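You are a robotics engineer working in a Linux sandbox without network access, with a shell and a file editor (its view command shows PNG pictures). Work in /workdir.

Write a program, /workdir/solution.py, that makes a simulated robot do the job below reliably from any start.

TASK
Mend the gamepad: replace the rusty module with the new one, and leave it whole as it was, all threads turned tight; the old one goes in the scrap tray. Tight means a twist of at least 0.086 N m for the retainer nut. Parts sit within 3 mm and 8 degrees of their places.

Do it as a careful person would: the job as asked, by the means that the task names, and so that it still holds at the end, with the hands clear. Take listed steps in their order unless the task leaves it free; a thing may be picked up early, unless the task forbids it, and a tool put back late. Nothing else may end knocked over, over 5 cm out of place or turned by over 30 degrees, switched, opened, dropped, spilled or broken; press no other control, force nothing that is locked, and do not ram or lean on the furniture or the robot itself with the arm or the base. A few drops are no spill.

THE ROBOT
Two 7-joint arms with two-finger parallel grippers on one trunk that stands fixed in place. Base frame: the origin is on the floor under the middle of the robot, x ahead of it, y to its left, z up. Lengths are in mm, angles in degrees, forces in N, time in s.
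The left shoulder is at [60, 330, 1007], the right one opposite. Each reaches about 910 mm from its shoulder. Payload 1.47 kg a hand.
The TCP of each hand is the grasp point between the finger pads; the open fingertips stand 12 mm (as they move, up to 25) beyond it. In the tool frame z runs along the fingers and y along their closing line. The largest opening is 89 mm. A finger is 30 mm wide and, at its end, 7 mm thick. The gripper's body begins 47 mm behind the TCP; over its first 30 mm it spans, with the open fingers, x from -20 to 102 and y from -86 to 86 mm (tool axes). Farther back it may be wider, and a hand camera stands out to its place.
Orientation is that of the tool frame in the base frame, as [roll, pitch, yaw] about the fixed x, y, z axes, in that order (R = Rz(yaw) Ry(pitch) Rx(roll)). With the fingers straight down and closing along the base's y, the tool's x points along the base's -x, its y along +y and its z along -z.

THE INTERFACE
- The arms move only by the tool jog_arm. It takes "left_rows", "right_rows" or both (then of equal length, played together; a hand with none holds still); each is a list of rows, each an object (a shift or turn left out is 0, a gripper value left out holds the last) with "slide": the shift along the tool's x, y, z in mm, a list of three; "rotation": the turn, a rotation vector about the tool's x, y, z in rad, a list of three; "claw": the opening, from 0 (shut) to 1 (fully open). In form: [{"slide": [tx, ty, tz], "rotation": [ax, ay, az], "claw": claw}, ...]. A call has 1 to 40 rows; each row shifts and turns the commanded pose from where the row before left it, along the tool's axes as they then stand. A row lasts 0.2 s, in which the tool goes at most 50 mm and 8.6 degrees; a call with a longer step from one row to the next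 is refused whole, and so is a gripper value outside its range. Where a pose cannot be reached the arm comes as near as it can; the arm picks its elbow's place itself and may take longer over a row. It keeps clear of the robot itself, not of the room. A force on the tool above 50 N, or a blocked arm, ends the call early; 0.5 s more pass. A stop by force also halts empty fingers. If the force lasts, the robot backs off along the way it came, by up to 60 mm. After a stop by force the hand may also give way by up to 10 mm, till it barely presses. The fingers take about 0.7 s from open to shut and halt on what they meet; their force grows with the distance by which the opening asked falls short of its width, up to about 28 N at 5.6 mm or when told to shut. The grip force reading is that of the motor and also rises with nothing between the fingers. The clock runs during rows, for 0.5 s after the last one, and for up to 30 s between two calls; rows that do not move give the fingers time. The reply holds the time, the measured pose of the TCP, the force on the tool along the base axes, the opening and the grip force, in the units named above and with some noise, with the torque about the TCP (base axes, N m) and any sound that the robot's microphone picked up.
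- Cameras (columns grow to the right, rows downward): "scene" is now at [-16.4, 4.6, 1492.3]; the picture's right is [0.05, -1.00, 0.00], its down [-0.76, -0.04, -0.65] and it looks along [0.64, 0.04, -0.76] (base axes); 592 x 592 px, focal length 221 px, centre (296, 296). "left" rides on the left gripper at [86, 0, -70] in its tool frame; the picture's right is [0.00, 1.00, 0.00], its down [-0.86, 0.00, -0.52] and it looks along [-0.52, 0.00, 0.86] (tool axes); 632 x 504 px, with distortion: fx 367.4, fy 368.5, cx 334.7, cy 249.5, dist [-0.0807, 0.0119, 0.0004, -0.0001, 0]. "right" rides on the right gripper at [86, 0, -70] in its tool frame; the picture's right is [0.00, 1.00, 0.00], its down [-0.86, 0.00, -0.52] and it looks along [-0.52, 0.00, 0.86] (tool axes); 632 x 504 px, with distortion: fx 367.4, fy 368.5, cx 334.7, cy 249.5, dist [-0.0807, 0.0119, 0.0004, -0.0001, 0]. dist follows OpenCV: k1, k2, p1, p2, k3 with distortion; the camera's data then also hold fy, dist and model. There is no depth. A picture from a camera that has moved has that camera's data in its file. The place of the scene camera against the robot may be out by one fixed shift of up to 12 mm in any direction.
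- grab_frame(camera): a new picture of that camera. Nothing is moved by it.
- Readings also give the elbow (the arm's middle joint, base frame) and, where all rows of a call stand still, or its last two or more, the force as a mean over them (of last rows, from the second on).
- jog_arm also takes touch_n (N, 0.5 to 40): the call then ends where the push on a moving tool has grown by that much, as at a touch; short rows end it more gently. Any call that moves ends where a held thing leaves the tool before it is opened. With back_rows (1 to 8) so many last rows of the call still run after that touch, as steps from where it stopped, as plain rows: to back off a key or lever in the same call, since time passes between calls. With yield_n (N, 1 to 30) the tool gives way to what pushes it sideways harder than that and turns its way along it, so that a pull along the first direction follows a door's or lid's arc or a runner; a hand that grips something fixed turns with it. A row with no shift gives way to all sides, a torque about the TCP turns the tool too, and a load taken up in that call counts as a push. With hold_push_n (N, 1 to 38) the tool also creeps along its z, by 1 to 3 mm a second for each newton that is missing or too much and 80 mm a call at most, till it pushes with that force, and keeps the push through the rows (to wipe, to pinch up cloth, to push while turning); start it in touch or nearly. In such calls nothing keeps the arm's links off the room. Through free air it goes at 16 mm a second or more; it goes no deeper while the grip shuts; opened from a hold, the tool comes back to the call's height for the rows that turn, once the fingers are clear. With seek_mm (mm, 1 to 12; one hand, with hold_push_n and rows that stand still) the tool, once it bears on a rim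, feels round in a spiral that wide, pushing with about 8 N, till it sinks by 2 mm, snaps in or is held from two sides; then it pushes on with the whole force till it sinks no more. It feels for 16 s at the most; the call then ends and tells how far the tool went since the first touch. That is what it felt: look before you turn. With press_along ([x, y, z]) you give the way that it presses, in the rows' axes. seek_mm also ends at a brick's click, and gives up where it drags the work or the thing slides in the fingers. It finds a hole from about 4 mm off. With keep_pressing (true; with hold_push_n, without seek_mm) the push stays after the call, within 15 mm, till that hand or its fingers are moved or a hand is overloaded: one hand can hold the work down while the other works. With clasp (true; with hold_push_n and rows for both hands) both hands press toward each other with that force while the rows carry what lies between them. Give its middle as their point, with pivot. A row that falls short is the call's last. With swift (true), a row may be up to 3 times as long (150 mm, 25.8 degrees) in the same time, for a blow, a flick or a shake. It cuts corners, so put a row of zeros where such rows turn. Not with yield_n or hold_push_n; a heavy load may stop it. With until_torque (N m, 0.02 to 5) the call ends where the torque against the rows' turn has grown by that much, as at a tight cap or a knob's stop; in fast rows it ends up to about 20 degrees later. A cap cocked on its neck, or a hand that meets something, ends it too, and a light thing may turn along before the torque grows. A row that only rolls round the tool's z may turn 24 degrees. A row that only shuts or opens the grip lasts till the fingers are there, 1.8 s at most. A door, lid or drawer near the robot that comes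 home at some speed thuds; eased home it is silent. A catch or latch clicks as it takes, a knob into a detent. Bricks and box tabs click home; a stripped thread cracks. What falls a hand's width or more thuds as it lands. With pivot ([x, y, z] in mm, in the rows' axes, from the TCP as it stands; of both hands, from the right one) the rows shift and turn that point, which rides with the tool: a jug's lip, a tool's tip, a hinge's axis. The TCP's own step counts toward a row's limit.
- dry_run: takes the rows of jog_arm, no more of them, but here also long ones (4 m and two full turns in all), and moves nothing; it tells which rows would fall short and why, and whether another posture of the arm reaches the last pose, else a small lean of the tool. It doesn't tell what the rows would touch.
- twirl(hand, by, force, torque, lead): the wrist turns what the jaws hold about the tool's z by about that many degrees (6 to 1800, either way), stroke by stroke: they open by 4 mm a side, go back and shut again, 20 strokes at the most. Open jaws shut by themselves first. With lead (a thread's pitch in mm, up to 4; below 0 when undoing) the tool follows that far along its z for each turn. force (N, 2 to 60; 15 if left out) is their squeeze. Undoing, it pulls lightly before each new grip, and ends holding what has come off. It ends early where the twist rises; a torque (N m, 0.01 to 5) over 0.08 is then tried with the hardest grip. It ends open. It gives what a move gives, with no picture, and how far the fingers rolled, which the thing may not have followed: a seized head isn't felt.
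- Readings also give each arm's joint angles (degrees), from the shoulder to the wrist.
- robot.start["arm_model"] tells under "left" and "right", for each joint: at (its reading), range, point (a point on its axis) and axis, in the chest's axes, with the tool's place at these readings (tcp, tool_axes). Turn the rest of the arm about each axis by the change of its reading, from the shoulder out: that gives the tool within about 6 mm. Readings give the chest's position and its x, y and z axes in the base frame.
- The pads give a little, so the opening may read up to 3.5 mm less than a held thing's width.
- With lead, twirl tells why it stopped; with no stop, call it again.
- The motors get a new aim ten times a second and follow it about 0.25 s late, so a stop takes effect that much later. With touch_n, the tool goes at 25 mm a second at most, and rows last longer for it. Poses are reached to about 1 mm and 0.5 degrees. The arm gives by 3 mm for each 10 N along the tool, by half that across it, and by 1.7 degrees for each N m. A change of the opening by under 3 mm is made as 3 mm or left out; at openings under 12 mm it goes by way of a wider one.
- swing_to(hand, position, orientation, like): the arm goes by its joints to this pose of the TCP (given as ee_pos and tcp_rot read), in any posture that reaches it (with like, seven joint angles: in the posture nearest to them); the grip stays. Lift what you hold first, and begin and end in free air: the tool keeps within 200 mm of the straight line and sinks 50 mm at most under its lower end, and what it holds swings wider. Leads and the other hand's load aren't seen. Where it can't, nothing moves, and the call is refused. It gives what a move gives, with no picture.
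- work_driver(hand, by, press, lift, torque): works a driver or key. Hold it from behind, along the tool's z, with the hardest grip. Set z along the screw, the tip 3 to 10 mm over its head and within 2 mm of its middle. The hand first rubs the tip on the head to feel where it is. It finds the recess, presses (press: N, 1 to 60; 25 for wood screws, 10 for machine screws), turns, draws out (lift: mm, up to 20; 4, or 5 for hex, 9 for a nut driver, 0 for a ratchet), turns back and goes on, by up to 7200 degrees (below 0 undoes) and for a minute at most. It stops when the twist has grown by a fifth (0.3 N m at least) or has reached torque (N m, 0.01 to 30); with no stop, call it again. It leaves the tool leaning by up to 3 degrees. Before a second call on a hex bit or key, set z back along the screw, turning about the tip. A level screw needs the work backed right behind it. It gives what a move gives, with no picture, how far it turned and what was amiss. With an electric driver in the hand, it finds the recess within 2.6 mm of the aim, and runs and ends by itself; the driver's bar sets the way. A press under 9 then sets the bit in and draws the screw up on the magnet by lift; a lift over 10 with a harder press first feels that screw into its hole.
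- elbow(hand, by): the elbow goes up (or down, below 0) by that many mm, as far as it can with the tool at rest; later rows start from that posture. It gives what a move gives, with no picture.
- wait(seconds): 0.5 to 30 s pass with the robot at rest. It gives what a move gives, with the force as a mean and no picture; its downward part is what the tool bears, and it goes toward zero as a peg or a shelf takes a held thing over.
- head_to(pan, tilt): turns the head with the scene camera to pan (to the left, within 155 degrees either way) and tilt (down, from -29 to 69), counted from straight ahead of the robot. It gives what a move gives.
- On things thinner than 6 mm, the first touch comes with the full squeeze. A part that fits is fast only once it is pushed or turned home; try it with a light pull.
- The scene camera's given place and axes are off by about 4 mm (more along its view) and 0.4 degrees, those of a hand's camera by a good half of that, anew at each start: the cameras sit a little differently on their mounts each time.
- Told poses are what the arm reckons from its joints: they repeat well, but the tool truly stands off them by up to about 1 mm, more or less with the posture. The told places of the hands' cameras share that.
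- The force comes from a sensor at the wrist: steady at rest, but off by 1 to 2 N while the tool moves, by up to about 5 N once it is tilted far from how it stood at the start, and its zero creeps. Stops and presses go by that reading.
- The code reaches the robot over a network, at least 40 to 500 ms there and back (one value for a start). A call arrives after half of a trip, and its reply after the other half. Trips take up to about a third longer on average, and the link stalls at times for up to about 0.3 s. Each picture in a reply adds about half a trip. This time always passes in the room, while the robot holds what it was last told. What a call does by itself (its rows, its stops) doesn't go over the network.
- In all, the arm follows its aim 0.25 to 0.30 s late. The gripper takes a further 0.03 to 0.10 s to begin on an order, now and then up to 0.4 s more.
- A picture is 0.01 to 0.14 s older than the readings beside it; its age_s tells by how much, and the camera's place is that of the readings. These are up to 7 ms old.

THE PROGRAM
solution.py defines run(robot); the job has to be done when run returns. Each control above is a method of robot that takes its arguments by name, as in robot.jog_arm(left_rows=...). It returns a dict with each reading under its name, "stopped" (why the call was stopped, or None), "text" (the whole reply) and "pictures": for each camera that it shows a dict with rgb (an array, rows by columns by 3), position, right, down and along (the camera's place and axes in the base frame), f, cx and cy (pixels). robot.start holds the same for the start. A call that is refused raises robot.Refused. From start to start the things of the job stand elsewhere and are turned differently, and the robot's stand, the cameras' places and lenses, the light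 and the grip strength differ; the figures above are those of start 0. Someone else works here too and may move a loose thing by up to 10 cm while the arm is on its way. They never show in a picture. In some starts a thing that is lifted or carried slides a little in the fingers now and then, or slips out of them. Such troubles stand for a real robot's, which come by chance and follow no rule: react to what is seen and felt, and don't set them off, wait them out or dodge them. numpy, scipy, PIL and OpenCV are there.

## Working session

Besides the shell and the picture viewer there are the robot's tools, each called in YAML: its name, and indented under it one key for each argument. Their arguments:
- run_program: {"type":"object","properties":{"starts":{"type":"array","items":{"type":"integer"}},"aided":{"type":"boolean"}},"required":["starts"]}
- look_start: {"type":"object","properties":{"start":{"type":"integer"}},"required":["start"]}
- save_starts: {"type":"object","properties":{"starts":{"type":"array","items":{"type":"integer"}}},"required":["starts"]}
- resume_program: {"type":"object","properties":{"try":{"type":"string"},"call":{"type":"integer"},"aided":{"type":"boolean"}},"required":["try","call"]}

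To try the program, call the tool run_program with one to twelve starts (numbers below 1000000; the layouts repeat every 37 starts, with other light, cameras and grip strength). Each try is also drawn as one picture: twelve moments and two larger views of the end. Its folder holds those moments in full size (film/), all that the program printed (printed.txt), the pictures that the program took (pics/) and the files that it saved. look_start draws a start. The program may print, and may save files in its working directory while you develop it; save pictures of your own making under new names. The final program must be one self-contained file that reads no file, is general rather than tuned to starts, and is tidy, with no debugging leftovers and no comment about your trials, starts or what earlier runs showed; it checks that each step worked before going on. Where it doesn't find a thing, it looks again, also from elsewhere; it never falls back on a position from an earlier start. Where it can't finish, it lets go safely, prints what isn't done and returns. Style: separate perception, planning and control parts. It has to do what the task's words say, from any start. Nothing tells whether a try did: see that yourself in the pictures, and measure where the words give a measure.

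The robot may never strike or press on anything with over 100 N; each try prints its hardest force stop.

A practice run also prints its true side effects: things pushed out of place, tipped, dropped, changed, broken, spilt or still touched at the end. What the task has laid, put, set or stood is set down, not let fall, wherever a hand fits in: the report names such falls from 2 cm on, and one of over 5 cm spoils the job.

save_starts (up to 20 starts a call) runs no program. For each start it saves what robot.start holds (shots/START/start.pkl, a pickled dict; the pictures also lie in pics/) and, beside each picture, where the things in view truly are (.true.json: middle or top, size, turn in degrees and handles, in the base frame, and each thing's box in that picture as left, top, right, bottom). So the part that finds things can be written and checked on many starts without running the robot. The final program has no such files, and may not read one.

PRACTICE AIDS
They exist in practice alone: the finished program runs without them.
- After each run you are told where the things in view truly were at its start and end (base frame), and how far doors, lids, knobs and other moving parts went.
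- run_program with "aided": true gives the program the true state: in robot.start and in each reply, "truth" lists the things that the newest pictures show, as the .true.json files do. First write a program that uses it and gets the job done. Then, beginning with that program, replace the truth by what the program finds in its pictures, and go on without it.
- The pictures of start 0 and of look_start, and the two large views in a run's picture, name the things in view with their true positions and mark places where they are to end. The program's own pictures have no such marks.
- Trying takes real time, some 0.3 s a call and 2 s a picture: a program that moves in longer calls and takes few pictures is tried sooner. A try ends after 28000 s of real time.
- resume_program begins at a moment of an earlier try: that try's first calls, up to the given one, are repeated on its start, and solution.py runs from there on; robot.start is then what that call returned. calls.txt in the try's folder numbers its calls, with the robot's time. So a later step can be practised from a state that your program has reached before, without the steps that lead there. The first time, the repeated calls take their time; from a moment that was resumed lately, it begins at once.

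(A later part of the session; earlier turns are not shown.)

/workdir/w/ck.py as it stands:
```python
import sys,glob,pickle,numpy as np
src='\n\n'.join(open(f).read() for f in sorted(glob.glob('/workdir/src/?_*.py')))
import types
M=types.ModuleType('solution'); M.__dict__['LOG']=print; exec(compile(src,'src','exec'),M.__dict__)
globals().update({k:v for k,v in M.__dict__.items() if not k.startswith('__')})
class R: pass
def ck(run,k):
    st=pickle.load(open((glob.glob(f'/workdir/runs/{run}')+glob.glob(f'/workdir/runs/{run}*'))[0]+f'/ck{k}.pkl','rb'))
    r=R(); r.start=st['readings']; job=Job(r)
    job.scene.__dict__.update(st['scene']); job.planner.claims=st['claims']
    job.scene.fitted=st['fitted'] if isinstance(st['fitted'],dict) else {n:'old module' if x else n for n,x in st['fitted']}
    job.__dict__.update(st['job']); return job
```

```bash
cd /workdir && sed -n 1,315p src/d_plan.py
```

```text
# ======================================================================================
# Planning
# ======================================================================================

WIDEST, HOVER = 89.0, 50.0
DOWN = np.diag([-1.0, 1.0, -1.0])
CAMERA = frame((86, 0, -70), spin('y', -31.2) @ spin('z', 90))

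# A way to take a thing: the hand's pose in the thing's axes, its opening before, the width it then reads,
# how the thing can be set down with it, what speaks against it, and by how much the width may be off.
Grip = namedtuple('Grip', 'pose opening width rest cost play', defaults=(np.eye(4), 0.0, 3.5))


def hand_axes(side, tilt=0.0, roll=0.0):
    """Axes of a hand whose wrist leans to the bearing `side`; without roll its camera is there too."""
    return spin('z', side + 180) @ spin('y', -tilt) @ DOWN @ spin('z', roll)


def upright(x, y, z, look):
    """A hand that points straight down, with its camera looking towards the bearing `look`."""
    return frame((x, y, z), hand_axes(look + 180))


def leaning(point, side, tilt, roll=0.0, opening=0.0):
    """A leaning hand whose fingertips are lowest at the point."""
    axes = hand_axes(side, tilt, roll)
    corners = np.c_[box(15.5, opening / 2 + 6.5), np.full(4, fingertip(opening))] @ axes.T
    return frame(point - corners[corners[:, 2] < corners[:, 2].min() + 0.3].mean(0), axes)


RESTS = {'left': frame((560, 450, 1110), hand_axes(195, 0, -90)), 'right': upright(500, -620, 980, 180)}
GRIPS = {'left cap': Grip(upright(0, 0, 31.5, 320), 30, 18.9), 'right cap': Grip(upright(0, 0, 31.5, 218), 30, 18.9),
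         'cross': Grip(upright(0, 0, 27.5, 315), 32, 21),
         'shell': Grip(leaning((6, 18, 5.6), 0, 27, 180, 58.5), 72, 58.5),
         'nut': Grip(upright(0, 0, 27.5, 180), 24, 16), 'bar': Grip(upright(0, 0, 26.2, 180), 28, 18),
         'module': Grip(upright(0, 0, 31, 180), 29, 20), 'old module': Grip(upright(0, 0, 31, 180), 34, 23, play=6.5)}

# Ways for the left hand to bear on the pad, clear of the right hand that pulls a part.
ON_SHELL = [leaning((0, -6, 46), side, 63, -90) for side in (267, 262, 272)]
ON_STICK = [frame((-30, 9, 54), hand_axes(side, 75, 180)) @ frame((15.5, 0, -17)) for side in (225, 215, 205, 195, 235)]
HOLDS = {'left cap': ON_SHELL, 'right cap': ON_SHELL, 'cross': ON_SHELL, 'shell': ON_STICK, 'right module': ON_STICK,
         'left module': [leaning((-69, -26, 15), side, 55, -90) for side in (235, 228, 220, 212, 205, 245, 197, 190)]}


def grip_for(name):
    return GRIPS.get(name) or GRIPS[name.split()[-1]]


def thumb_for(seat):
    """The shut hand on top of a part, to press it home."""
    if seat == 'shell':
        return Grip(upright(0, 9, 32 + fingertip(0), 180), 0, 0)
    top = KINDS[kind(seat)][0].corners[:, 2].max()
    return Grip(frame((top + fingertip(0)) * UP, grip_for(seat).pose[:3, :3]), 0, 0)


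def stances():
    """Every (pose in the pad's axes, opening) that the right hand takes up to work on the pad."""
    return ([(SEATS[seat] @ grip_for(seat).pose, grip_for(seat).opening) for seat in SEATS]
            + [(SEATS['nut'] @ upright(0, 0, 28, look), 24) for look in (240, 300, 360)])


def wrist_roll(pose, shoulder):
    """Roll of the hand from 0 to 360; the wrist's stop lies where the camera faces the shoulder."""
    return -bearing(carry(inverse(pose), shoulder)) % 360


def slack(pose, shoulder):
    """How much farther the arm could stretch than it has to for this pose."""
    x, y, z = carry(inverse(pose), shoulder)
    return 640 - np.hypot(np.hypot(x, y) - 76, z + 247)


def sideways(pose, shoulder):
    """By how much a leaning hand points to the left of its arm."""
    return wrap(bearing(-pose[:3, 2]) - bearing(shoulder - carry(pose, -247 * UP)))


def wrist_is_free(pose, shoulder, side):
    """Whether the wrist keeps off its stops; a flat hand in line with its arm would force the elbow down."""
    if side == 'right':
        return abs(wrist_roll(pose, shoulder) - 180) < 150
    return not -18 < sideways(pose, shoulder) < 28


def glide(start, goal, roll, stride):
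    """Poses along a straight line, with about that much roll on the way; also the exact roll."""
    turn = start[:3, :3].T @ goal[:3, :3]
    axis = np.cross(UP, turn[:, 2])
    tilt = np.arctan2(length(axis), turn[2, 2])
    swing = axis / (length(axis) + 1e-12) * tilt
    twist = roll + wrap(yaw_of(Rotation.from_rotvec(-swing).as_matrix() @ turn) - roll)
    shift = goal[:3, 3] - start[:3, 3]
    count = int(np.ceil(max(length(shift) / stride, np.hypot(np.degrees(tilt), twist) / 8.4, 1)))
    shares = np.arange(1, count + 1) / count
    return [frame(start[:3, 3] + share * shift,
                  start[:3, :3] @ Rotation.from_rotvec(share * swing).as_matrix() @ spin('z', share * twist))
            for share in shares], twist


def path(start, goals, stride, shoulder, joint=None):
    """Poses through the goals, a row apart; given the last joint's angle, they roll the way that it allows."""
    poses = [start]
    for goal in goals:
        ahead = 0.0
        if joint is not None:
            roll = joint + 175 + wrap(wrist_roll(poses[-1], shoulder) - joint - 175)
            ahead = wrist_roll(goal, shoulder) - roll
            if abs(joint + wrap(ahead)) < 165:
                ahead = wrap(ahead)
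        legs, twist = glide(poses[-1], goal, ahead, stride)
        poses += legs + legs[-1:]
        joint = None if joint is None else joint + twist
    return poses


class Space:
    """The heights that a hand and its load have to clear."""

    def __init__(self, scene, but=(), cloud=np.empty((0, 3)), margin=10, floor=-4):
        self.margin, self.zoom = margin, 4 if 0 < margin < CELL else 1
        leaflets = np.kron(grown(scene.heights, 12 * (margin > 2)), np.ones((self.zoom,) * 2, np.float32)) - 4
        heights = np.full_like(leaflets, floor)
        solids = [carry(pose, np.vstack(solid[:2])) for shape, pose in scene.things(*but) for solid in shape.solids]
        for points in sorted(solids, key=lambda points: points[:, 2].max()):
            outline = cv2.convexHull(np.c_[cells(points, self.zoom)[::-1]].astype(np.int32))
            cv2.fillConvexPoly(heights, outline, max(floor, points[:, 2].max() - scene.top + 1 + margin / 2))
        np.maximum.at(heights, cells(cloud, self.zoom), cloud[:, 2] - scene.top + 11)
        self.heights = scene.top + grown(np.maximum(heights, leaflets), margin * self.zoom)

    def rise(self, points):
        """How far the points have to go up to be clear."""
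        return (self.heights[cells(points, self.zoom)] - points[:, 2]).max()

    def clears(self, points):
        return self.rise(points) < 0.1

    def route(self, start, goal, shoulder, between, cloud):
        """Stations up, across and down, as low and as straight as is clear and within reach.

        `between` gives the poses along a list of stations, and `cloud` the points that move with a pose."""
        least = min(5.0, slack(start, shoulder), slack(goal, shoulder)) - 2

        def lifted(pose, height):
            poses = (moved(pose, rise * UP) for rise in np.arange(height - pose[2, 3], 0, -15))
            return next((high for high in poses if slack(high, shoulder) > least), pose)

        for extra, inwards in sorted(product(range(0, 420, 15), (0, 70, 140, 210)), key=sum):
            ends = [lifted(pose, min(start[2, 3], goal[2, 3]) + extra) for pose in (start, goal)]
            inner = [moved(pose, inwards * heading(bearing(shoulder - pose[:3, 3]))) for pose in ends if inwards]
            way = [ends[0], *inner, ends[1]]
            if all(least < slack(pose, shoulder) < 440 and self.clears(cloud(pose)) for pose in between(way)):
                return [pose for pose in way if pose is not start and pose is not goal] + [goal]
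        return None


class Planner:
    """Chooses grips and places, and keeps free the room that later steps need."""

    MARGINS = (13, 9, 5)

    def __init__(self, scene, shoulders):
        self.scene, self.shoulders, self.claims = scene, shoulders, {}
        self.to_pull = set(HOLDS)
        self.resting_arm = Space(Scene(), cloud=arm_points(RESTS['left'], 0, shoulders['left']), margin=25)

    def suits(self, pose, opening, space, side='right', spare=15):
        """Whether a hand can stand at the pose and come down to it, the right one without reaching under the left arm."""
        shoulder = self.shoulders[side]
        if not (spare < min(slack(pose, shoulder), slack(moved(pose, 70 * UP), shoulder)) < 380
                and wrist_is_free(pose, shoulder, side)):
            return False
        points = arm_points(pose, opening, shoulder)
        return space.clears(points) and (side == 'left' or self.resting_arm.clears(points + HOVER * UP))

    def spaces(self, *but):
        """The room round the things, with ever smaller margins."""
        return (Space(self.scene, but, margin=margin) for margin in self.MARGINS)

    def arms_keep_apart(self, right, left, margin):
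        joints = arm_joints(right, self.shoulders['right']), arm_joints(left, self.shoulders['left'])
        return forearm_gap(*joints) > 155 + 3 * margin

    def hold(self, seat, pad, spaces, spare=8):
        """The first way of holding the pad at this pose that suits, or None."""
        return next((hold for space in spaces for hold in HOLDS[seat]
                     if self.suits(pad @ hold, 0, space, 'left', spare)
                     and self.arms_keep_apart(pad @ SEATS[seat] @ grip_for(seat).pose, pad @ hold, space.margin)), None)

    def gateway(self, pose):
        """The left hand above a pose and turned well aside; by way of it the wrist bends without flipping over."""
        shoulder, root, space = self.shoulders['left'], carry(pose, -247 * UP), Space(self.scene, margin=18, floor=50)
        aside = sideways(pose, shoulder)
        turned = flat(*root, np.sign(aside) * max(0, 60 - abs(aside))) @ moved(pose, -root)
        poses = [moved(turned, rise * UP) for rise in range(60, 300, 20)]
        return next((high for high in poses if space.clears(arm_points(high, 0, shoulder))), poses[-1])

    def perch(self, pose):
        """The left hand nearly level and high over its rest, turned to the same side of its arm as at this pose."""
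        shoulder, root = self.shoulders['left'], np.array([540.0, 430.0, 1200.0])
        roll = yaw_of(hand_axes(bearing(-pose[:3, 2]), 180 - tilt_of(pose)).T @ pose[:3, :3])
        side = bearing(shoulder - root) + np.copysign(90, sideways(pose, shoulder))
        return frame(root, hand_axes(side, 82, roll)) @ frame(247 * UP)

    def pad_grips(self, *poses, but=()):
        """The grips on the pad that suit at all these poses of it."""
        space = Space(self.scene, ['pad', *but], margin=3)
        return [grip for grip in standing_grips('pad', 14.0 if 'shell' in self.scene.fitted else -3.0)
                if all(self.suits(pose @ grip.pose, grip.opening, space, spare=5) for pose in poses)]

    def workable(self, pad, space, spare=8):
        return (all(self.suits(pad @ pose, opening, space, 'right', spare) for pose, opening in stances())
                and all(self.hold(seat, pad, [space], spare) is not None for seat in self.to_pull))

    def places(self, name, rests, margin, price, claims=(), but=()):
        """Poses for a thing on free bench, cheapest first; `rests` lists (cost, pose over the origin)."""
        scene, shape = self.scene, self.scene.shape(name)
        inland = CELL * ndimage.distance_transform_edt(scene.extent)
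        free = scene.bare & (inland > 14) & (Space(scene, [name, *but], margin=0).heights < scene.top - 3)
        height = carry(rests[0][1], shape.corners)[:, 2].max()
        for cloud in claims:
            free[cells(cloud[cloud[:, 2] < scene.top + height + 15])] = False
        room = CELL * ndimage.distance_transform_edt(free)
        spots = np.argwhere(room[::2, ::2] > margin) * 2 * CELL + CORNER
        found = []
        for cost, rest in rests:
            outline = carry(rest, shape.points[::1 + len(shape.points) // 150])[:, :2]
            fitting = spots[room[cells(spots[:, None] + outline)].min(1) > margin]
            risks = 3 * np.maximum(0, 60 - inland[cells(fitting[:, None] + outline)].min(1))
            found += [(cost + risk + price(spot), spot, rest) for spot, risk in zip(fitting, risks)]
        return (moved(rest, (*spot, scene.top)) for _, spot, rest in sorted(found, key=lambda place: place[0]))

    def work_pose(self, *but):
        """A place and turn of the pad where both hands can get at it, with its front to the robot."""
        now = self.scene.pose('pad')
        facing = wrap(bearing(-now[:2, 3]) - 270)
        rests = [(3 * abs(turn), flat(0, 0, 0, facing + turn)) for turn in range(-20, 61, 5)]

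        def price(spot):
            return 0.3 * length(spot - now[:2, 3]) + abs(length(spot - self.shoulders['right'][:2]) - 560)

        for margin, space in zip(self.MARGINS, self.spaces('pad', *but)):
            for pose in self.places('pad', rests, margin + 5, price, but=but):
                if self.workable(pose, space, 8 + margin) and self.pad_grips(now, pose, but=but):
                    return pose
        raise Trouble('there is no room to work on the pad')

    def pad_place_near(self, wanted):
        """This pose for the pad or, if it is not free or not within reach, the nearest one that is."""
        now = self.scene.pose('pad')
        if Space(self.scene, ['pad'], margin=1).clears(carry(wanted, BODY.points)) and self.pad_grips(now, wanted):
            return wanted
        rests = [(abs(turn), flat(0, 0, 0, yaw_of(wanted) + turn)) for turn in range(-20, 21, 10)]
        places = self.places('pad', rests, 5, lambda spot: length(spot - wanted[:2, 3]))
        return next((pose for pose in places if self.pad_grips(now, pose)), now)

    def claim_work(self, *pads):
        """Keep the room free that the pad at these poses, and the hands on it, will still need."""
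        spaces, clouds = list(self.spaces('pad', 'new module')), []
        for pad in pads:
            holds = [self.hold(seat, pad, spaces) for seat in self.to_pull]
            hands = stances() + [(hold, 0) for hold in holds if hold is not None]
            clouds += [carry(pad, BODY.points)] + [carry(pad @ pose, hand_points(opening)) for pose, opening in hands]
        self.claims['pad'] = np.vstack(clouds)

    def reserve(self, pad):
        """Before the pad goes to this pose, keep room for the work on it and for its two big parts."""
        later = Planner(copy(self.scene), self.shoulders)
        later.scene.loose = {'pad': pad, 'tray': self.scene.pose('tray')}
        for name, seats in (('bar', MODULES), ('shell', MODULES | {'shell'})):
            later.to_pull = seats
            later.claim_work(pad)
            later.claim(name, later.parking(name, grip_for(name)))
        self.claims = later.claims
        self.claim_work(pad)

    def viewpoints(self, point):
        """Poses from which the hand's camera sees a point from all round, leaning as little as may be."""
        side, space = bearing(self.shoulders['right'] - point), Space(self.scene, margin=18)
        for roll, distance in ((70, 120), (125, 210), (180, 120), (235, 120), (290, 210)):
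            poses = (frame(point, hand_axes(side, tilt, roll)) @ frame(-distance * UP) for tilt in range(0, 50, 8))
            yield from islice((pose for pose in poses if self.suits(pose, WIDEST, space)), 1)

    def bare_spot(self):
        """A pose for the shut hand with its fingertips on free bench."""
        touch = Grip(upright(0, 0, fingertip(0), 180), 0, 0)
        return self.parking('nut', touch) @ touch.pose

    def claim(self, name, pose):
        """Keep a part's place free, and the room for the hand that will come back for it."""
        grip = grip_for(name)
        self.claims[name] = np.vstack([carry(pose @ grip.pose, hand_points(grip.opening)),
                                       carry(pose, KINDS[kind(name)][0].points)])

    def parking(self, name, grip, holder=None):
        """A free place near the pad where this grip can set the thing down, and where it can be taken again."""
        pad, shoulder = self.scene.pose('pad')[:2, 3], self.shoulders['right'][:2]
        rest, next_grips = grip.rest, grips_after(name, grip.rest)
        yaw = bearing(self.scene.pose(name)[:3, :3] @ rest[0, :3])
        rests = [(0.5 * abs(turn), flat(0, 0, 0, yaw + turn) @ rest) for turn in range(-180, 180, 20)]
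        cloud = np.empty((0, 3)) if holder is None else arm_points(holder, 0, self.shoulders['left'])
        claims = [points for owner, points in self.claims.items() if owner != name] + [cloud * (1, 1, 0)]

        def price(spot):
            return length(spot - pad) + abs(length(spot - shoulder) - (740 if name == 'shell' else 540))

        for margin in self.MARGINS:
            space = Space(self.scene, [name], np.vstack([cloud + 22 * heading(turn) for turn in (0, 120, 240)]), margin)
            for pose in self.places(name, rests, margin + 5, price, claims):
                if ((holder is None or self.arms_keep_apart(pose @ grip.pose, holder, margin + 2))
                        and all(any(self.suits(pose @ one.pose, one.opening, space, spare=15 + margin) for one in grips)
                                for grips in ([grip], next_grips))):
                    return pose
        raise Trouble(f'there is no room to set the {name} down')
```

```bash
cd /workdir && cat src/a_head.py; cat src/f_job.py
```

```text
"""Mend the gamepad: swap its rusty stick module for the new one.

The right hand does the work and carries the camera that is used; the left hand holds the pad
down while parts are pulled off. The file has four parts: the shapes of the things, perception,
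planning and control; the steps of the job follow at the end. Units are mm, degrees and N.
"""
from collections import namedtuple
from copy import copy
from functools import cached_property, lru_cache, partial
from itertools import chain, islice, product

import cv2
import numpy as np
from scipy import ndimage
from scipy.optimize import differential_evolution, least_squares
from scipy.spatial.transform import Rotation

UP = np.array([0.0, 0.0, 1.0])


class Trouble(Exception):
    """A step did not work out."""


def spin(axis, degrees):
    return Rotation.from_euler(axis, degrees, degrees=True).as_matrix()


def frame(place=(0, 0, 0), axes=None):
    pose = np.eye(4)
    pose[:3, 3] = place
    if axes is not None:
        pose[:3, :3] = axes
    return pose


def flat(x, y, z, yaw=0.0):
    return frame((x, y, z), spin('z', yaw))


def moved(pose, shift):
    return frame(shift) @ pose


def carry(pose, points):
    return np.asarray(points, float) @ pose[:3, :3].T + pose[:3, 3]


def inverse(pose):
    return np.linalg.inv(pose)


def bearing(vector):
    return np.degrees(np.arctan2(vector[1], vector[0]))


def heading(degrees):
    return np.array([np.cos(np.radians(degrees)), np.sin(np.radians(degrees)), 0.0])


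def yaw_of(pose):
    return bearing(pose[:3, 0])


def tilt_of(pose):
    return np.degrees(np.arccos(np.clip(pose[2, 2], -1, 1)))


def wrap(degrees, period=360.0):
    return (degrees + period / 2) % period - period / 2


def length(vector):
    return float(np.linalg.norm(vector))


def unit(vector):
    return np.asarray(vector, float) / length(vector)


def apart(a, b):
    """Distance and angle between two poses."""
    turn = Rotation.from_matrix(a[:3, :3].T @ b[:3, :3]).magnitude()
    return length(a[:3, 3] - b[:3, 3]), np.degrees(turn)


# ======================================================================================
# The job
# ======================================================================================

STROKE, PITCH = 270.0, 0.8  # How far the wrist turns the nut in one grip, and the pitch of its thread.
TIGHT = 0.15  # N m: the 0.086 that is asked for, and a margin for friction and for the sensor's noise.
MISHAPS = (Trouble, ArithmeticError, LookupError, ValueError, cv2.error)  # A fit may also break down on a poor picture.


class Job(Hands):
    """The steps of the repair. Each checks its outcome and may be begun again after a mishap."""

    def __init__(self, robot):
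        super().__init__(robot)
        self.first_views, self.home, self.pad_place, self.rusty = [], None, None, None

    def survey(self):
        for arm in (self.holder, self.worker):
            arm.go(moved(arm.pose, max(0.0, 1110 - arm.height) * UP))
        self.holder.grip(0)
        self.holder.swing(RESTS['left'])
        scene, views = self.scene, list(self.overview())
        scene.balance(views)
        scene.chart(views)
        for name in ('pad', 'tray', 'new module'):
            if not scene.search(views, name):
                self.comb(name)
            scene.chart(views)
        self.first_views = views

    def gauge(self):
        """Feel how high the bench is, and learn from the pad how the camera sits on the hand."""
        scene, worker, goal = self.scene, self.worker, self.planner.bare_spot()
        self.travel(worker, moved(goal, 40 * UP), 0)
        if not worker.lower(goal, beyond=25, slow=10):
            raise Trouble('the bench was not felt')
        scene.level(worker.height - fingertip(0))
        views = list(self.look_round(*carry(scene.pose('pad'), (0, 10, 0))[:2]))
        scene.stage(views, 'pad')
        mount, pose, share = calibrate(views, scene.shape('pad'), scene.pose('pad'), scene.mount)
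        if share < 0.5 or len(views) < 3:
            self.comb('pad')
            raise Trouble('the views of the pad do not agree')
        scene.mount, scene.loose['pad'], self.home = mount, pose, pose
        scene.polish([view.mount(mount) for view in self.first_views], 'pad')

    def free_pad(self):
        if not self.planner.pad_grips(self.scene.pose('pad')):
            self.drag('pad')
            self.comb('pad')

    def move_pad(self, pose, within=(12, 8)):
        """See to it that the pad stands at this pose, within a distance and an angle."""
        if np.greater(apart(self.scene.pose('pad'), pose), within).any():
            self.send_holder_home()
            self.free_pad()
            pose = self.planner.pad_place_near(pose)
            self.pick('pad', partial(self.planner.pad_grips, pose))
            self.set_down(pose)

    def place_pad(self):
        """Put the pad where both hands can work on it, first clearing the new module away if need be."""
        scene, planner = self.scene, self.planner
        if not planner.pad_grips(scene.pose('pad'), but=['new module']):
            self.free_pad()
        pose = planner.work_pose('new module')
        planner.reserve(pose)
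        if not (Space(scene, ['pad'], margin=14).clears(carry(pose, BODY.points)) and planner.pad_grips(scene.pose('pad'), pose)):
            self.stand_module()
        self.move_pad(pose)
        self.pad_place = pose

    def stand_module(self):
        if 'new module' not in self.planner.claims:
            self.retrieve('new module')
            self.planner.claim('new module', self.scene.pose('new module'))

    def hold_pad(self, seat):
        """Bear on the pad with the left hand; a pad that has strayed to where no hold suits goes back to its place."""
        scene, planner = self.scene, self.planner
        if planner.hold(seat, scene.pose('pad'), planner.spaces('pad')) is None:
            self.move_pad(self.pad_place, (1, 0.5))
        pad = scene.pose('pad')
        hold = planner.hold(seat, pad, planner.spaces('pad'))
        if hold is None:
            raise Trouble('the left hand cannot get at the pad')
        self.bring_holder(hold)
        self.reach_for(seat, lambda: grip_for(seat))
        if apart(pad @ hold, scene.pose('pad') @ hold)[0] > 12:
            raise Trouble('the pad has been moved')
        self.bear_down(hold)

    def pull_off(self, seat):
        planner, grip = self.planner, grip_for(seat)
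        if not any(self.holding is hold for hold in HOLDS[seat]):
            self.hold_pad(seat)
        self.take(seat, self.reach_for(seat, lambda: grip))
        if self.holder.force[2] < 25:
            self.holder.press(HOLD_FORCE)
        over = self.worker.pose
        planner.to_pull.discard(seat)
        planner.claim_work(self.pad_place, self.scene.pose('pad'))
        if not self.worker.pull(PULL_FORCE):
            raise Trouble(f'the {seat} did not come loose')
        self.loosened(seat)
        if seat == 'shell':
            self.let_pad_go()
            axis, homewards = bearing(-self.holder.pose[:3, 2]), bearing(self.holder.shoulder - self.holder.pose[:3, 3])
            self.holder.shift(110 * heading(axis + np.clip(wrap(homewards - axis), -25, 15)))
        self.lift_off(over)

    def take_off(self, name):
        if name in self.scene.fitted:
            self.pull_off(name)
            self.park()

    def nut_grip(self, roll, height):
        return grip_for('nut')._replace(pose=upright(0, 0, height, self.nut_look(roll)))

    def unscrew(self):
        if 'nut' not in self.scene.fitted:
            return
        self.send_holder_home()
        worker = self.worker
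        grip = self.reach_for('nut', lambda: self.nut_grip(-STROKE / 2, 28))
        self.take('nut', grip)
        start = worker.pose
        for stroke in range(16):
            trial = 4.0 * (stroke >= 5)
            worker.play([row(inverse(worker.pose) @ start), {'claw': 0}, row(frame(3 * UP)),
                         *rolling(-STROKE, PITCH), row(frame(-(3 + trial) * UP)), {}])
            if trial and worker.force[2] > -1.2 and worker.height > start[2, 3] + 2.5:
                break
            worker.play([row(frame(trial * UP)), {}, {'claw': grip.opening / WIDEST}, *rolling(STROKE)])
        else:
            raise Trouble('the nut does not come off')
        self.loosened('nut')
        self.lift_off(worker.pose)
        self.locate('pad')
        self.park()

    def nut_look(self, roll):
        """The bearing, in the pad's axes, of a hand rolled so far from the middle of its range."""
        return bearing(self.worker.shoulder - self.scene.pose('nut')[:3, 3]) + roll - yaw_of(self.scene.pose('pad'))

    def lift_bar(self):
        if 'bar' not in self.scene.fitted:
            return
        self.take('bar', self.reach_for('bar', lambda: grip_for('bar')))
        self.loosened('bar')
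        self.lift_off(self.worker.pose)
        self.park()

    def find_rust(self):
        self.travel(self.worker, moved(self.scene.pose('pad') @ SEATS['bar'] @ grip_for('bar').pose, 90 * UP), WIDEST)
        view = self.look()
        self.scene.track(view, 'pad')
        green = {}
        for seat in MODULES:
            lid = carry(self.scene.pose(seat), np.c_[disc(5.5), np.full(28, 14)])
            red, leaf, _ = np.median(view.sample(view.project(lid)), 0)
            green[seat] = leaf > red
        if sum(green.values()) != 1:
            raise Trouble('it is not clear which module is rusty')
        self.rusty = min(green, key=green.get)
        self.scene.fitted[self.rusty] = 'old module'
        self.planner.to_pull = {self.rusty}

    def scrap_module(self):
        name = 'old module'
        if self.rusty in self.scene.fitted:
            self.pull_off(self.rusty)
            self.park()
        self.send_holder_home()
        if not self.scene.in_tray(name):
            self.pick(name)
            self.travel(self.worker, moved(self.planner.drop_point(self.load.grip) @ inverse(self.load.pose), 70 * UP))
            self.locate('tray')
            self.set_down(self.planner.drop_point(self.load.grip))
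            self.locate('tray')
            if not (self.scene.track(self.view, name) and self.scene.in_tray(name)):
                raise Trouble('the old module is not in the tray')

    def seat_grip(self, seat):
        """The hand's pose on the pad that has its load in the seat, turned most nearly as usual."""
        poses = [SEATS[seat] @ turn @ inverse(self.load.pose) for turn in turns(seat)]
        return Grip(min(poses, key=lambda pose: apart(pose, SEATS[seat] @ grip_for(seat).pose)[1]), None, None)

    def check_load(self):
        scene, name = self.scene, self.load.name
        taken = scene.pose(name)
        sag = 0.0 if scene.track(self.view, name) else scene.sag(self.view, name)
        if sag > 5 or apart(taken, scene.pose(name))[0] > 3:
            raise Trouble(f'the {name} has slid in the fingers')
        self.load = self.load._replace(pose=inverse(self.worker.pose) @ scene.pose(name))

    def offer(self, name, seat):
        """Bring a part over its seat and lower it till it bears; gives the hand's pose for the part home."""
        worker, entry = self.worker, ENTRIES[kind(seat)]
        aside = (0, -100, 20) if seat == 'shell' else (0, 0, 0)  # From right above, the shell would hide the pad.
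        self.pick(name)
        self.reach_for('pad', lambda: self.seat_grip(seat), aside)
        self.check_load()
        goal = self.scene.pose('pad') @ self.seat_grip(seat).pose
        above = moved(goal, (entry + 2.5) * UP)
        worker.go(moved(goal, (HOVER + aside[2]) * UP), stride=20.0)
        if worker.lower(above, slow=0.0):
            raise Trouble(f'the {name} met something on its way to its seat')
        worker.settle(above, 0.5)
        worker.sounds = ''
        worker.lower(goal, beyond=4, slow=entry + 5)
        LOG('  proud', worker.height - goal[2, 3], (worker.pose - goal)[:2, 3])
        if worker.height > goal[2, 3] + PROUD[kind(seat)]:
            worker.feel_in(3)
            LOG('  felt', worker.height - goal[2, 3], (worker.pose - goal)[:2, 3])
        return goal

    def seated(self, seat):
        name = self.load.name
        self.let_load_go()
        self.scene.fit(name, seat)
        self.planner.claims.pop(name, None)
        self.worker.go(moved(self.worker.pose, HOVER * UP))

    def feel(self, seat):
        """Touch a part in its seat with the shut hand; gives the height of the hand for the part home."""
        thumb = self.reach_for(seat, lambda: thumb_for(seat))
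        goal = self.scene.pose(seat) @ thumb.pose
        touched = self.worker.lower(goal, beyond=4, slow=8)
        LOG('  thumb', self.worker.height - goal[2, 3])
        if not touched or not -2.5 < self.worker.height - goal[2, 3] < PROUD[kind(seat)] + 3:
            self.loosened(seat)
            raise Trouble(f'the {seat} is not in its seat')
        return goal[2, 3]

    def press_home(self, seat):
        """Press on a part in its seat; tells whether it lies as low as it should."""
        worker, home = self.worker, self.feel(seat)
        worker.press(PUSH_FORCE)
        LOG('  pressed', worker.height - home)
        proud = worker.height - home
        worker.let_up()
        worker.go(moved(worker.pose, (home + HOVER - worker.height) * UP))
        return proud < 1.5

    def push_on(self, name, seat):
        worker = self.worker
        if seat not in self.scene.fitted:
            self.offer(name, seat)
            self.seated(seat)
        if not (self.press_home(seat) and worker.sounds.count('snap') > worker.sounds.count('pop')):
            self.take(seat, self.reach_for(seat, lambda: grip_for(seat)))
            if not worker.tug():
                self.loosened(seat)
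                raise Trouble(f'the {name} did not click home')
            self.let_load_go()
            worker.go(moved(worker.pose, HOVER * UP))

    def fit_module(self):
        self.push_on('new module', self.rusty)
        for seat in MODULES - {self.rusty}:
            self.push_on(seat, seat)

    def lay_bar(self):
        if 'bar' not in self.scene.fitted:
            goal = self.offer('bar', 'bar')
            if self.worker.height > goal[2, 3] + PROUD['bar']:
                raise Trouble('the bar does not lie on the modules')
            self.seated('bar')

    def screw_on(self):
        """Turn the nut down in short steps, bearing on it so that the pad does not turn along."""
        worker, twist = self.worker, 0.0
        if 'nut' not in self.scene.fitted:
            self.offer('nut', 'nut')
            self.seated('nut')
        grip = self.reach_for('nut', lambda: self.nut_grip(STROKE / 2, 29))
        start = self.scene.pose('nut') @ grip.pose
        if worker.lower(start):
            raise Trouble('the hand met something on its way to the nut')
        for _ in range(14):
            idle, turned = worker.twist, 0.0
            worker.play([row(inverse(worker.pose) @ start), {'claw': 0}, row(frame(4 * UP))])
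            if abs(worker.width - grip.width) > 3.5:
                self.loosened('nut')
                raise Trouble('the nut is not on its stud')
            while turned < STROKE - 5 and twist < TIGHT:
                step = min(STROKE - turned, 27.0 if twist < 0.035 else 6.0)
                worker.play(rolling(step, PITCH, 10))
                turned, twist = turned + step, worker.twist - idle
            worker.play([row(frame(-4 * UP)), {'claw': grip.opening / WIDEST}, *rolling(-turned * (twist < TIGHT))])
            if twist >= TIGHT:
                break
        else:
            raise Trouble('the nut does not get tight')
        worker.go(moved(worker.pose, HOVER * UP))
        if worker.sounds.count('pop') > worker.sounds.count('snap'):
            for seat in MODULES:
                self.press_home(seat)

    def put_back(self):
        self.move_pad(self.home)
        self.locate('pad')
        self.travel(self.worker, RESTS['right'])

    def free_hands(self):
        """Stop pressing, stand whatever is still carried on the bench, and take the left hand away."""
        worker, scene = self.worker, self.scene
        worker.let_up()
        self.follow_load()
        name = self.load.name if self.load and self.load.name in scene.loose else None
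        if name:
            worker.grip(0)
        lost = name and abs(worker.width - self.load.grip.width) > self.load.grip.play + 5
        if lost:
            scene.loose[name] = flat(*scene.loose[name][:2, 3], scene.top, yaw_of(scene.loose[name]))
        if lost or not name:
            self.load = None
            if worker.read('gripper_force') > 3:
                worker.grip(worker.width + 8)
        elif name != 'pad':
            worker.relax()
            self.lift_off(worker.pose)
        worker.shift(max(0.0, scene.top + 125 - worker.height) * UP, 10.0)
        if worker.twisted:
            self.untwist()
        if self.load and name == 'pad':
            self.set_down(self.planner.work_pose() if self.pad_place is None else self.pad_place)
        elif self.load:
            self.park()
        self.send_holder_home()

    def take_stock(self):
        """Find the other parts on the bench anew, since one of them may have got in the hand's way."""
        for name in [name for name in self.scene.loose if name not in ('pad', 'tray', 'old module', self.subject)]:
            self.find(name)

    def recover(self):
        """After a mishap: get the hands, the part in question and the pad ready to begin the step again."""
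        self.free_hands()
        if self.pad_place is not None:
            self.comb('pad')
        if self.blocked:
            self.take_stock()
        if self.subject in self.scene.loose and self.subject != 'pad':
            self.retrieve(self.subject)
        if self.pad_place is not None:
            self.move_pad(self.pad_place)

    def persist(self, step):
        """Do a step, beginning it again after a mishap."""
        self.subject = None
        for attempt in range(6):
            try:
                if attempt:
                    self.recover()
                return step()
            except MISHAPS as trouble:
                print(f'Mishap: {trouble}.')
                LOG('MISHAP', repr(trouble), '' if isinstance(trouble, Trouble) else traceback.format_exc()); self.look()
        raise Trouble('it went wrong again and again')

    def give_up(self):
        """Let go safely and take the hands away."""
        for step in (self.free_hands, partial(self.travel, self.worker, RESTS['right'])):
            try:
                step()
            except MISHAPS as trouble:
                print(f'The hands may not be clear: {trouble}.')

    def steps(self):
        return [('find the things', self.survey), ('gauge the bench', self.gauge), ('put the pad to hand', self.place_pad),
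                ('stand the new module up', self.stand_module),
                *[(f'take off the {name}', partial(self.take_off, name)) for name in ('left cap', 'right cap', 'cross', 'shell')],
                ('unscrew the nut', self.unscrew), ('lift off the bar', self.lift_bar),
                ('find the rusty module', self.find_rust), ('scrap the rusty module', self.scrap_module),
                ('fit the new module', self.fit_module), ('lay the bar on', self.lay_bar),
                ('screw the nut on', self.screw_on),
                *[(f'fit the {name}', partial(self.push_on, name, name)) for name in ('shell', 'cross', 'right cap', 'left cap')],
                ('put the pad back', self.put_back)]


def run(robot):
    job = Job(robot)
    steps = job.steps()
    for number, (_, step) in enumerate(steps):
        try:
            job.persist(step)
        except Trouble as trouble:
            print(f'Giving up: {trouble}. Not done: {"; ".join(text for text, _ in steps[number:])}.')
            return job.give_up()
    print('The gamepad is mended, and the rusty module lies in the scrap tray.')
```

```bash
cd /workdir && cat w/rs.py; echo ------; cat w/fz4.py; echo -----; ls runs | tail -16; ls w | head -100
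```

```text
"""rebuild the survey of a run from its pictures"""
import sys,glob,json,pickle,time
sys.path.insert(0,'/workdir/w')
import ck as CK
M=CK.M; globals().update({k:v for k,v in M.__dict__.items() if not k.startswith('__')}); M.LOG=lambda *a:None
from PIL import Image
SH={'left':np.array([60,330,1007.]),'right':np.array([60,-330,1007.])}
def view_of(f,S):
    j=json.load(open(f[:-4]+'.json')); j['rgb']=np.array(Image.open(f).convert('RGB'))
    v=M.View(j,[],S.gain); tool=v.told@inverse(CAMERA); v.hands=[(hand_shape(89,8),tool),(hand_shape(0),M.RESTS['left'])]; v.around=list(v.hands); return v.mount(S.mount)
def survey(run,gauge=True):
    fs=sorted(glob.glob(f'/workdir/runs/{run}/pics/*right.png'))[1:]; S=M.Scene(); views=[view_of(f,S) for f in fs[:4]]
    S.balance(views); S.chart(views)
    for n in ('pad','tray','new module'):
        if not S.search(views,n): print(run,'not found',n)
    S.chart(views)
    return S,views
def draw(S,f=None):
    im=np.zeros(CELLS+(3,),np.uint8); im[S.extent]=(90,60,60); im[S.bare]=(170,130,90); im[S.heights>0]=np.clip(S.heights[S.heights>0],40,255)[:,None]*(0.6,0.6,1)
    for sh,p in S.things(): im[cells(carry(p,sh.points))]=(0,255,0)
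    im=Image.fromarray(im[::-1,::-1])
    if f: im.resize((im.width*2,im.height*2),0).save(f)
    return im
if __name__=='__main__':
    ims=[]
    for run in sys.argv[1:]:
        S,views=survey(run); print({n:(p[:3,3].round().tolist(),round(yaw_of(p))) for n,p in S.loose.items()}); ims.append((draw(S),views))
        P=M.Planner(S,SH); t=time.time()
        try: p=P.work_pose('new module'); print(p[:3,3],yaw_of(p),time.time()-t)
        except M.Trouble as e: print(e,time.time()-t)
        print('grips now',[g.pose[:3,2].round(1).tolist() for g in P.pad_grips(S.pose('pad'),but=['new module'])])
    out=Image.new('RGB',(320+4*240,260*len(ims)))
    for k,(im,views) in enumerate(ims):
        out.paste(im,(0,260*k))
        for n,v in enumerate(views): out.paste(Image.fromarray(v.rgb.clip(0,255).astype(np.uint8)).resize((240,191)),(320+240*n,260*k))
    out.save('/workdir/v/rs.png')
------
"""whole job on recorded surveys (seed<1000) or on shuffled layouts"""
import sys
exec(open('/workdir/w/fz.py').read().replace("if __name__=='__main__':","if 0:").replace("    ST=dict(rows=0","    ev=set()\n    ST=dict(rows=0"))
M.traceback=traceback
FS=sorted(glob.glob('/workdir/w/sv/*.pkl'))
def load(f): S=M.Scene(); S.__dict__.update(pickle.load(open(f,'rb'))); return S
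def layout(seed):
    rng=np.random.default_rng(seed)
    if seed<1000: return load(FS[seed])
    if seed>=5000:
        lay=lambda f:int(f.split('start')[1][:-4].split('_')[0])%37
        want=[26,27,16,34,35,4,6,7,21,22,24,13,26,27,32,17][seed%16]; S=load(rng.choice([f for f in FS if lay(f)==want])); d=rng.uniform(-4,4,2); S.level(740+rng.uniform(-3,3))
        S.loose={n:frame(p[:3,3]+np.r_[d+rng.uniform(-3,3,2),0],spin('z',rng.uniform(-1.5,1.5))@p[:3,:3]) for n,p in S.loose.items()}
        k=tuple(rng.integers(-1,2,2)); S.extent,S.bare,S.heights=[np.roll(a,k,(0,1)) for a in (S.extent,S.bare,S.heights)]
        if rng.random()<.4: S.extent=ndimage.binary_erosion(S.extent); S.bare&=S.extent
        print('L%d'%want,end=' '); return S
    while True:
        S=load(rng.choice(FS)); old=dict(S.loose); S.loose={}; inland=4*ndimage.distance_transform_edt(S.bare)
        for n in ('pad','tray','new module'):
            for _ in range(100):
                p=frame(old[n][:3,3]+np.r_[rng.uniform(-1,1,2)*(90 if n=='new module' else 45),0],spin('z',rng.uniform(-1,1)*(25 if n=='pad' else 180))@old[n][:3,:3]); pts=carry(p,S.shape(n,p).points)
                if inland[M.cells(pts)].min()>8 and M.Space(S,margin=14).clears(pts) and length(p[:2,3]-SH['right'][:2])<(830 if n=='new module' else 730): S.loose[n]=p; break
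        if len(S.loose)==3: return S
if __name__=='__main__':
  if 'V' in sys.argv: M.LOG=lambda *a:print(traceback.format_exc()[-1500:]) if a[0]=='MISHAP' else None
  for a in sys.argv[1:]:
    if a.isdigit(): synth=lambda s:layout(int(a)); one(int(a))
-----
074_start157
074_start158
075_start138
076_start138
077_start159
077_start160
077_start161
077_start162
077_start163
077_start164
077_start165
077_start166
077_start167
077_start168
077_start169
077_start170
cand_072.py
cand_074.py
cand_077.py
ck.py
dr.py
dr2.py
e1.py
el.py
final_065.py
final_070.py
final_074.py
final_077.py
fk.py
fz.py
fz1.txt
fz2.py
fz2.txt
fz2d.py
fz3.txt
fz4.py
fz4.txt
fz4s.py
fz5.txt
fzd.py
fzd2.py
g1.py
g2.py
g3.py
g4.py
g5.py
g6.py
geo.py
h0.txt
h1.py
h1.txt
h2.py
h3.py
h4.py
h5.py
h6.py
h7.py
h8.py
hands.py
hands2.py
hands3.py
hh.py
hh2.py
ik.py
last.py
m1.py
m2.py
m3.py
m4.py
maps.pkl
o.png
o1.py
o1.txt
o2.py
o2.txt
p1.py
p2.py
p2a.txt
p2b.txt
p2c.txt
p3.py
p3R.txt
p3T.txt
p3a.txt
p3b.txt
p3lib.py
p4.py
pp.py
pr.py
pr2.py
q1.py
q2.py
q3.py
q4.py
q5.py
q6.py
q7.py
r1.py
r129.py
r2.py
r3.py
r4.py
r5.py
r6.py
r7.py
r8.py
rs.py
rsall.py
s1.py
s2.py
s3.py
s4.py
s6.py
s7.py
s8.py
seq.py
```

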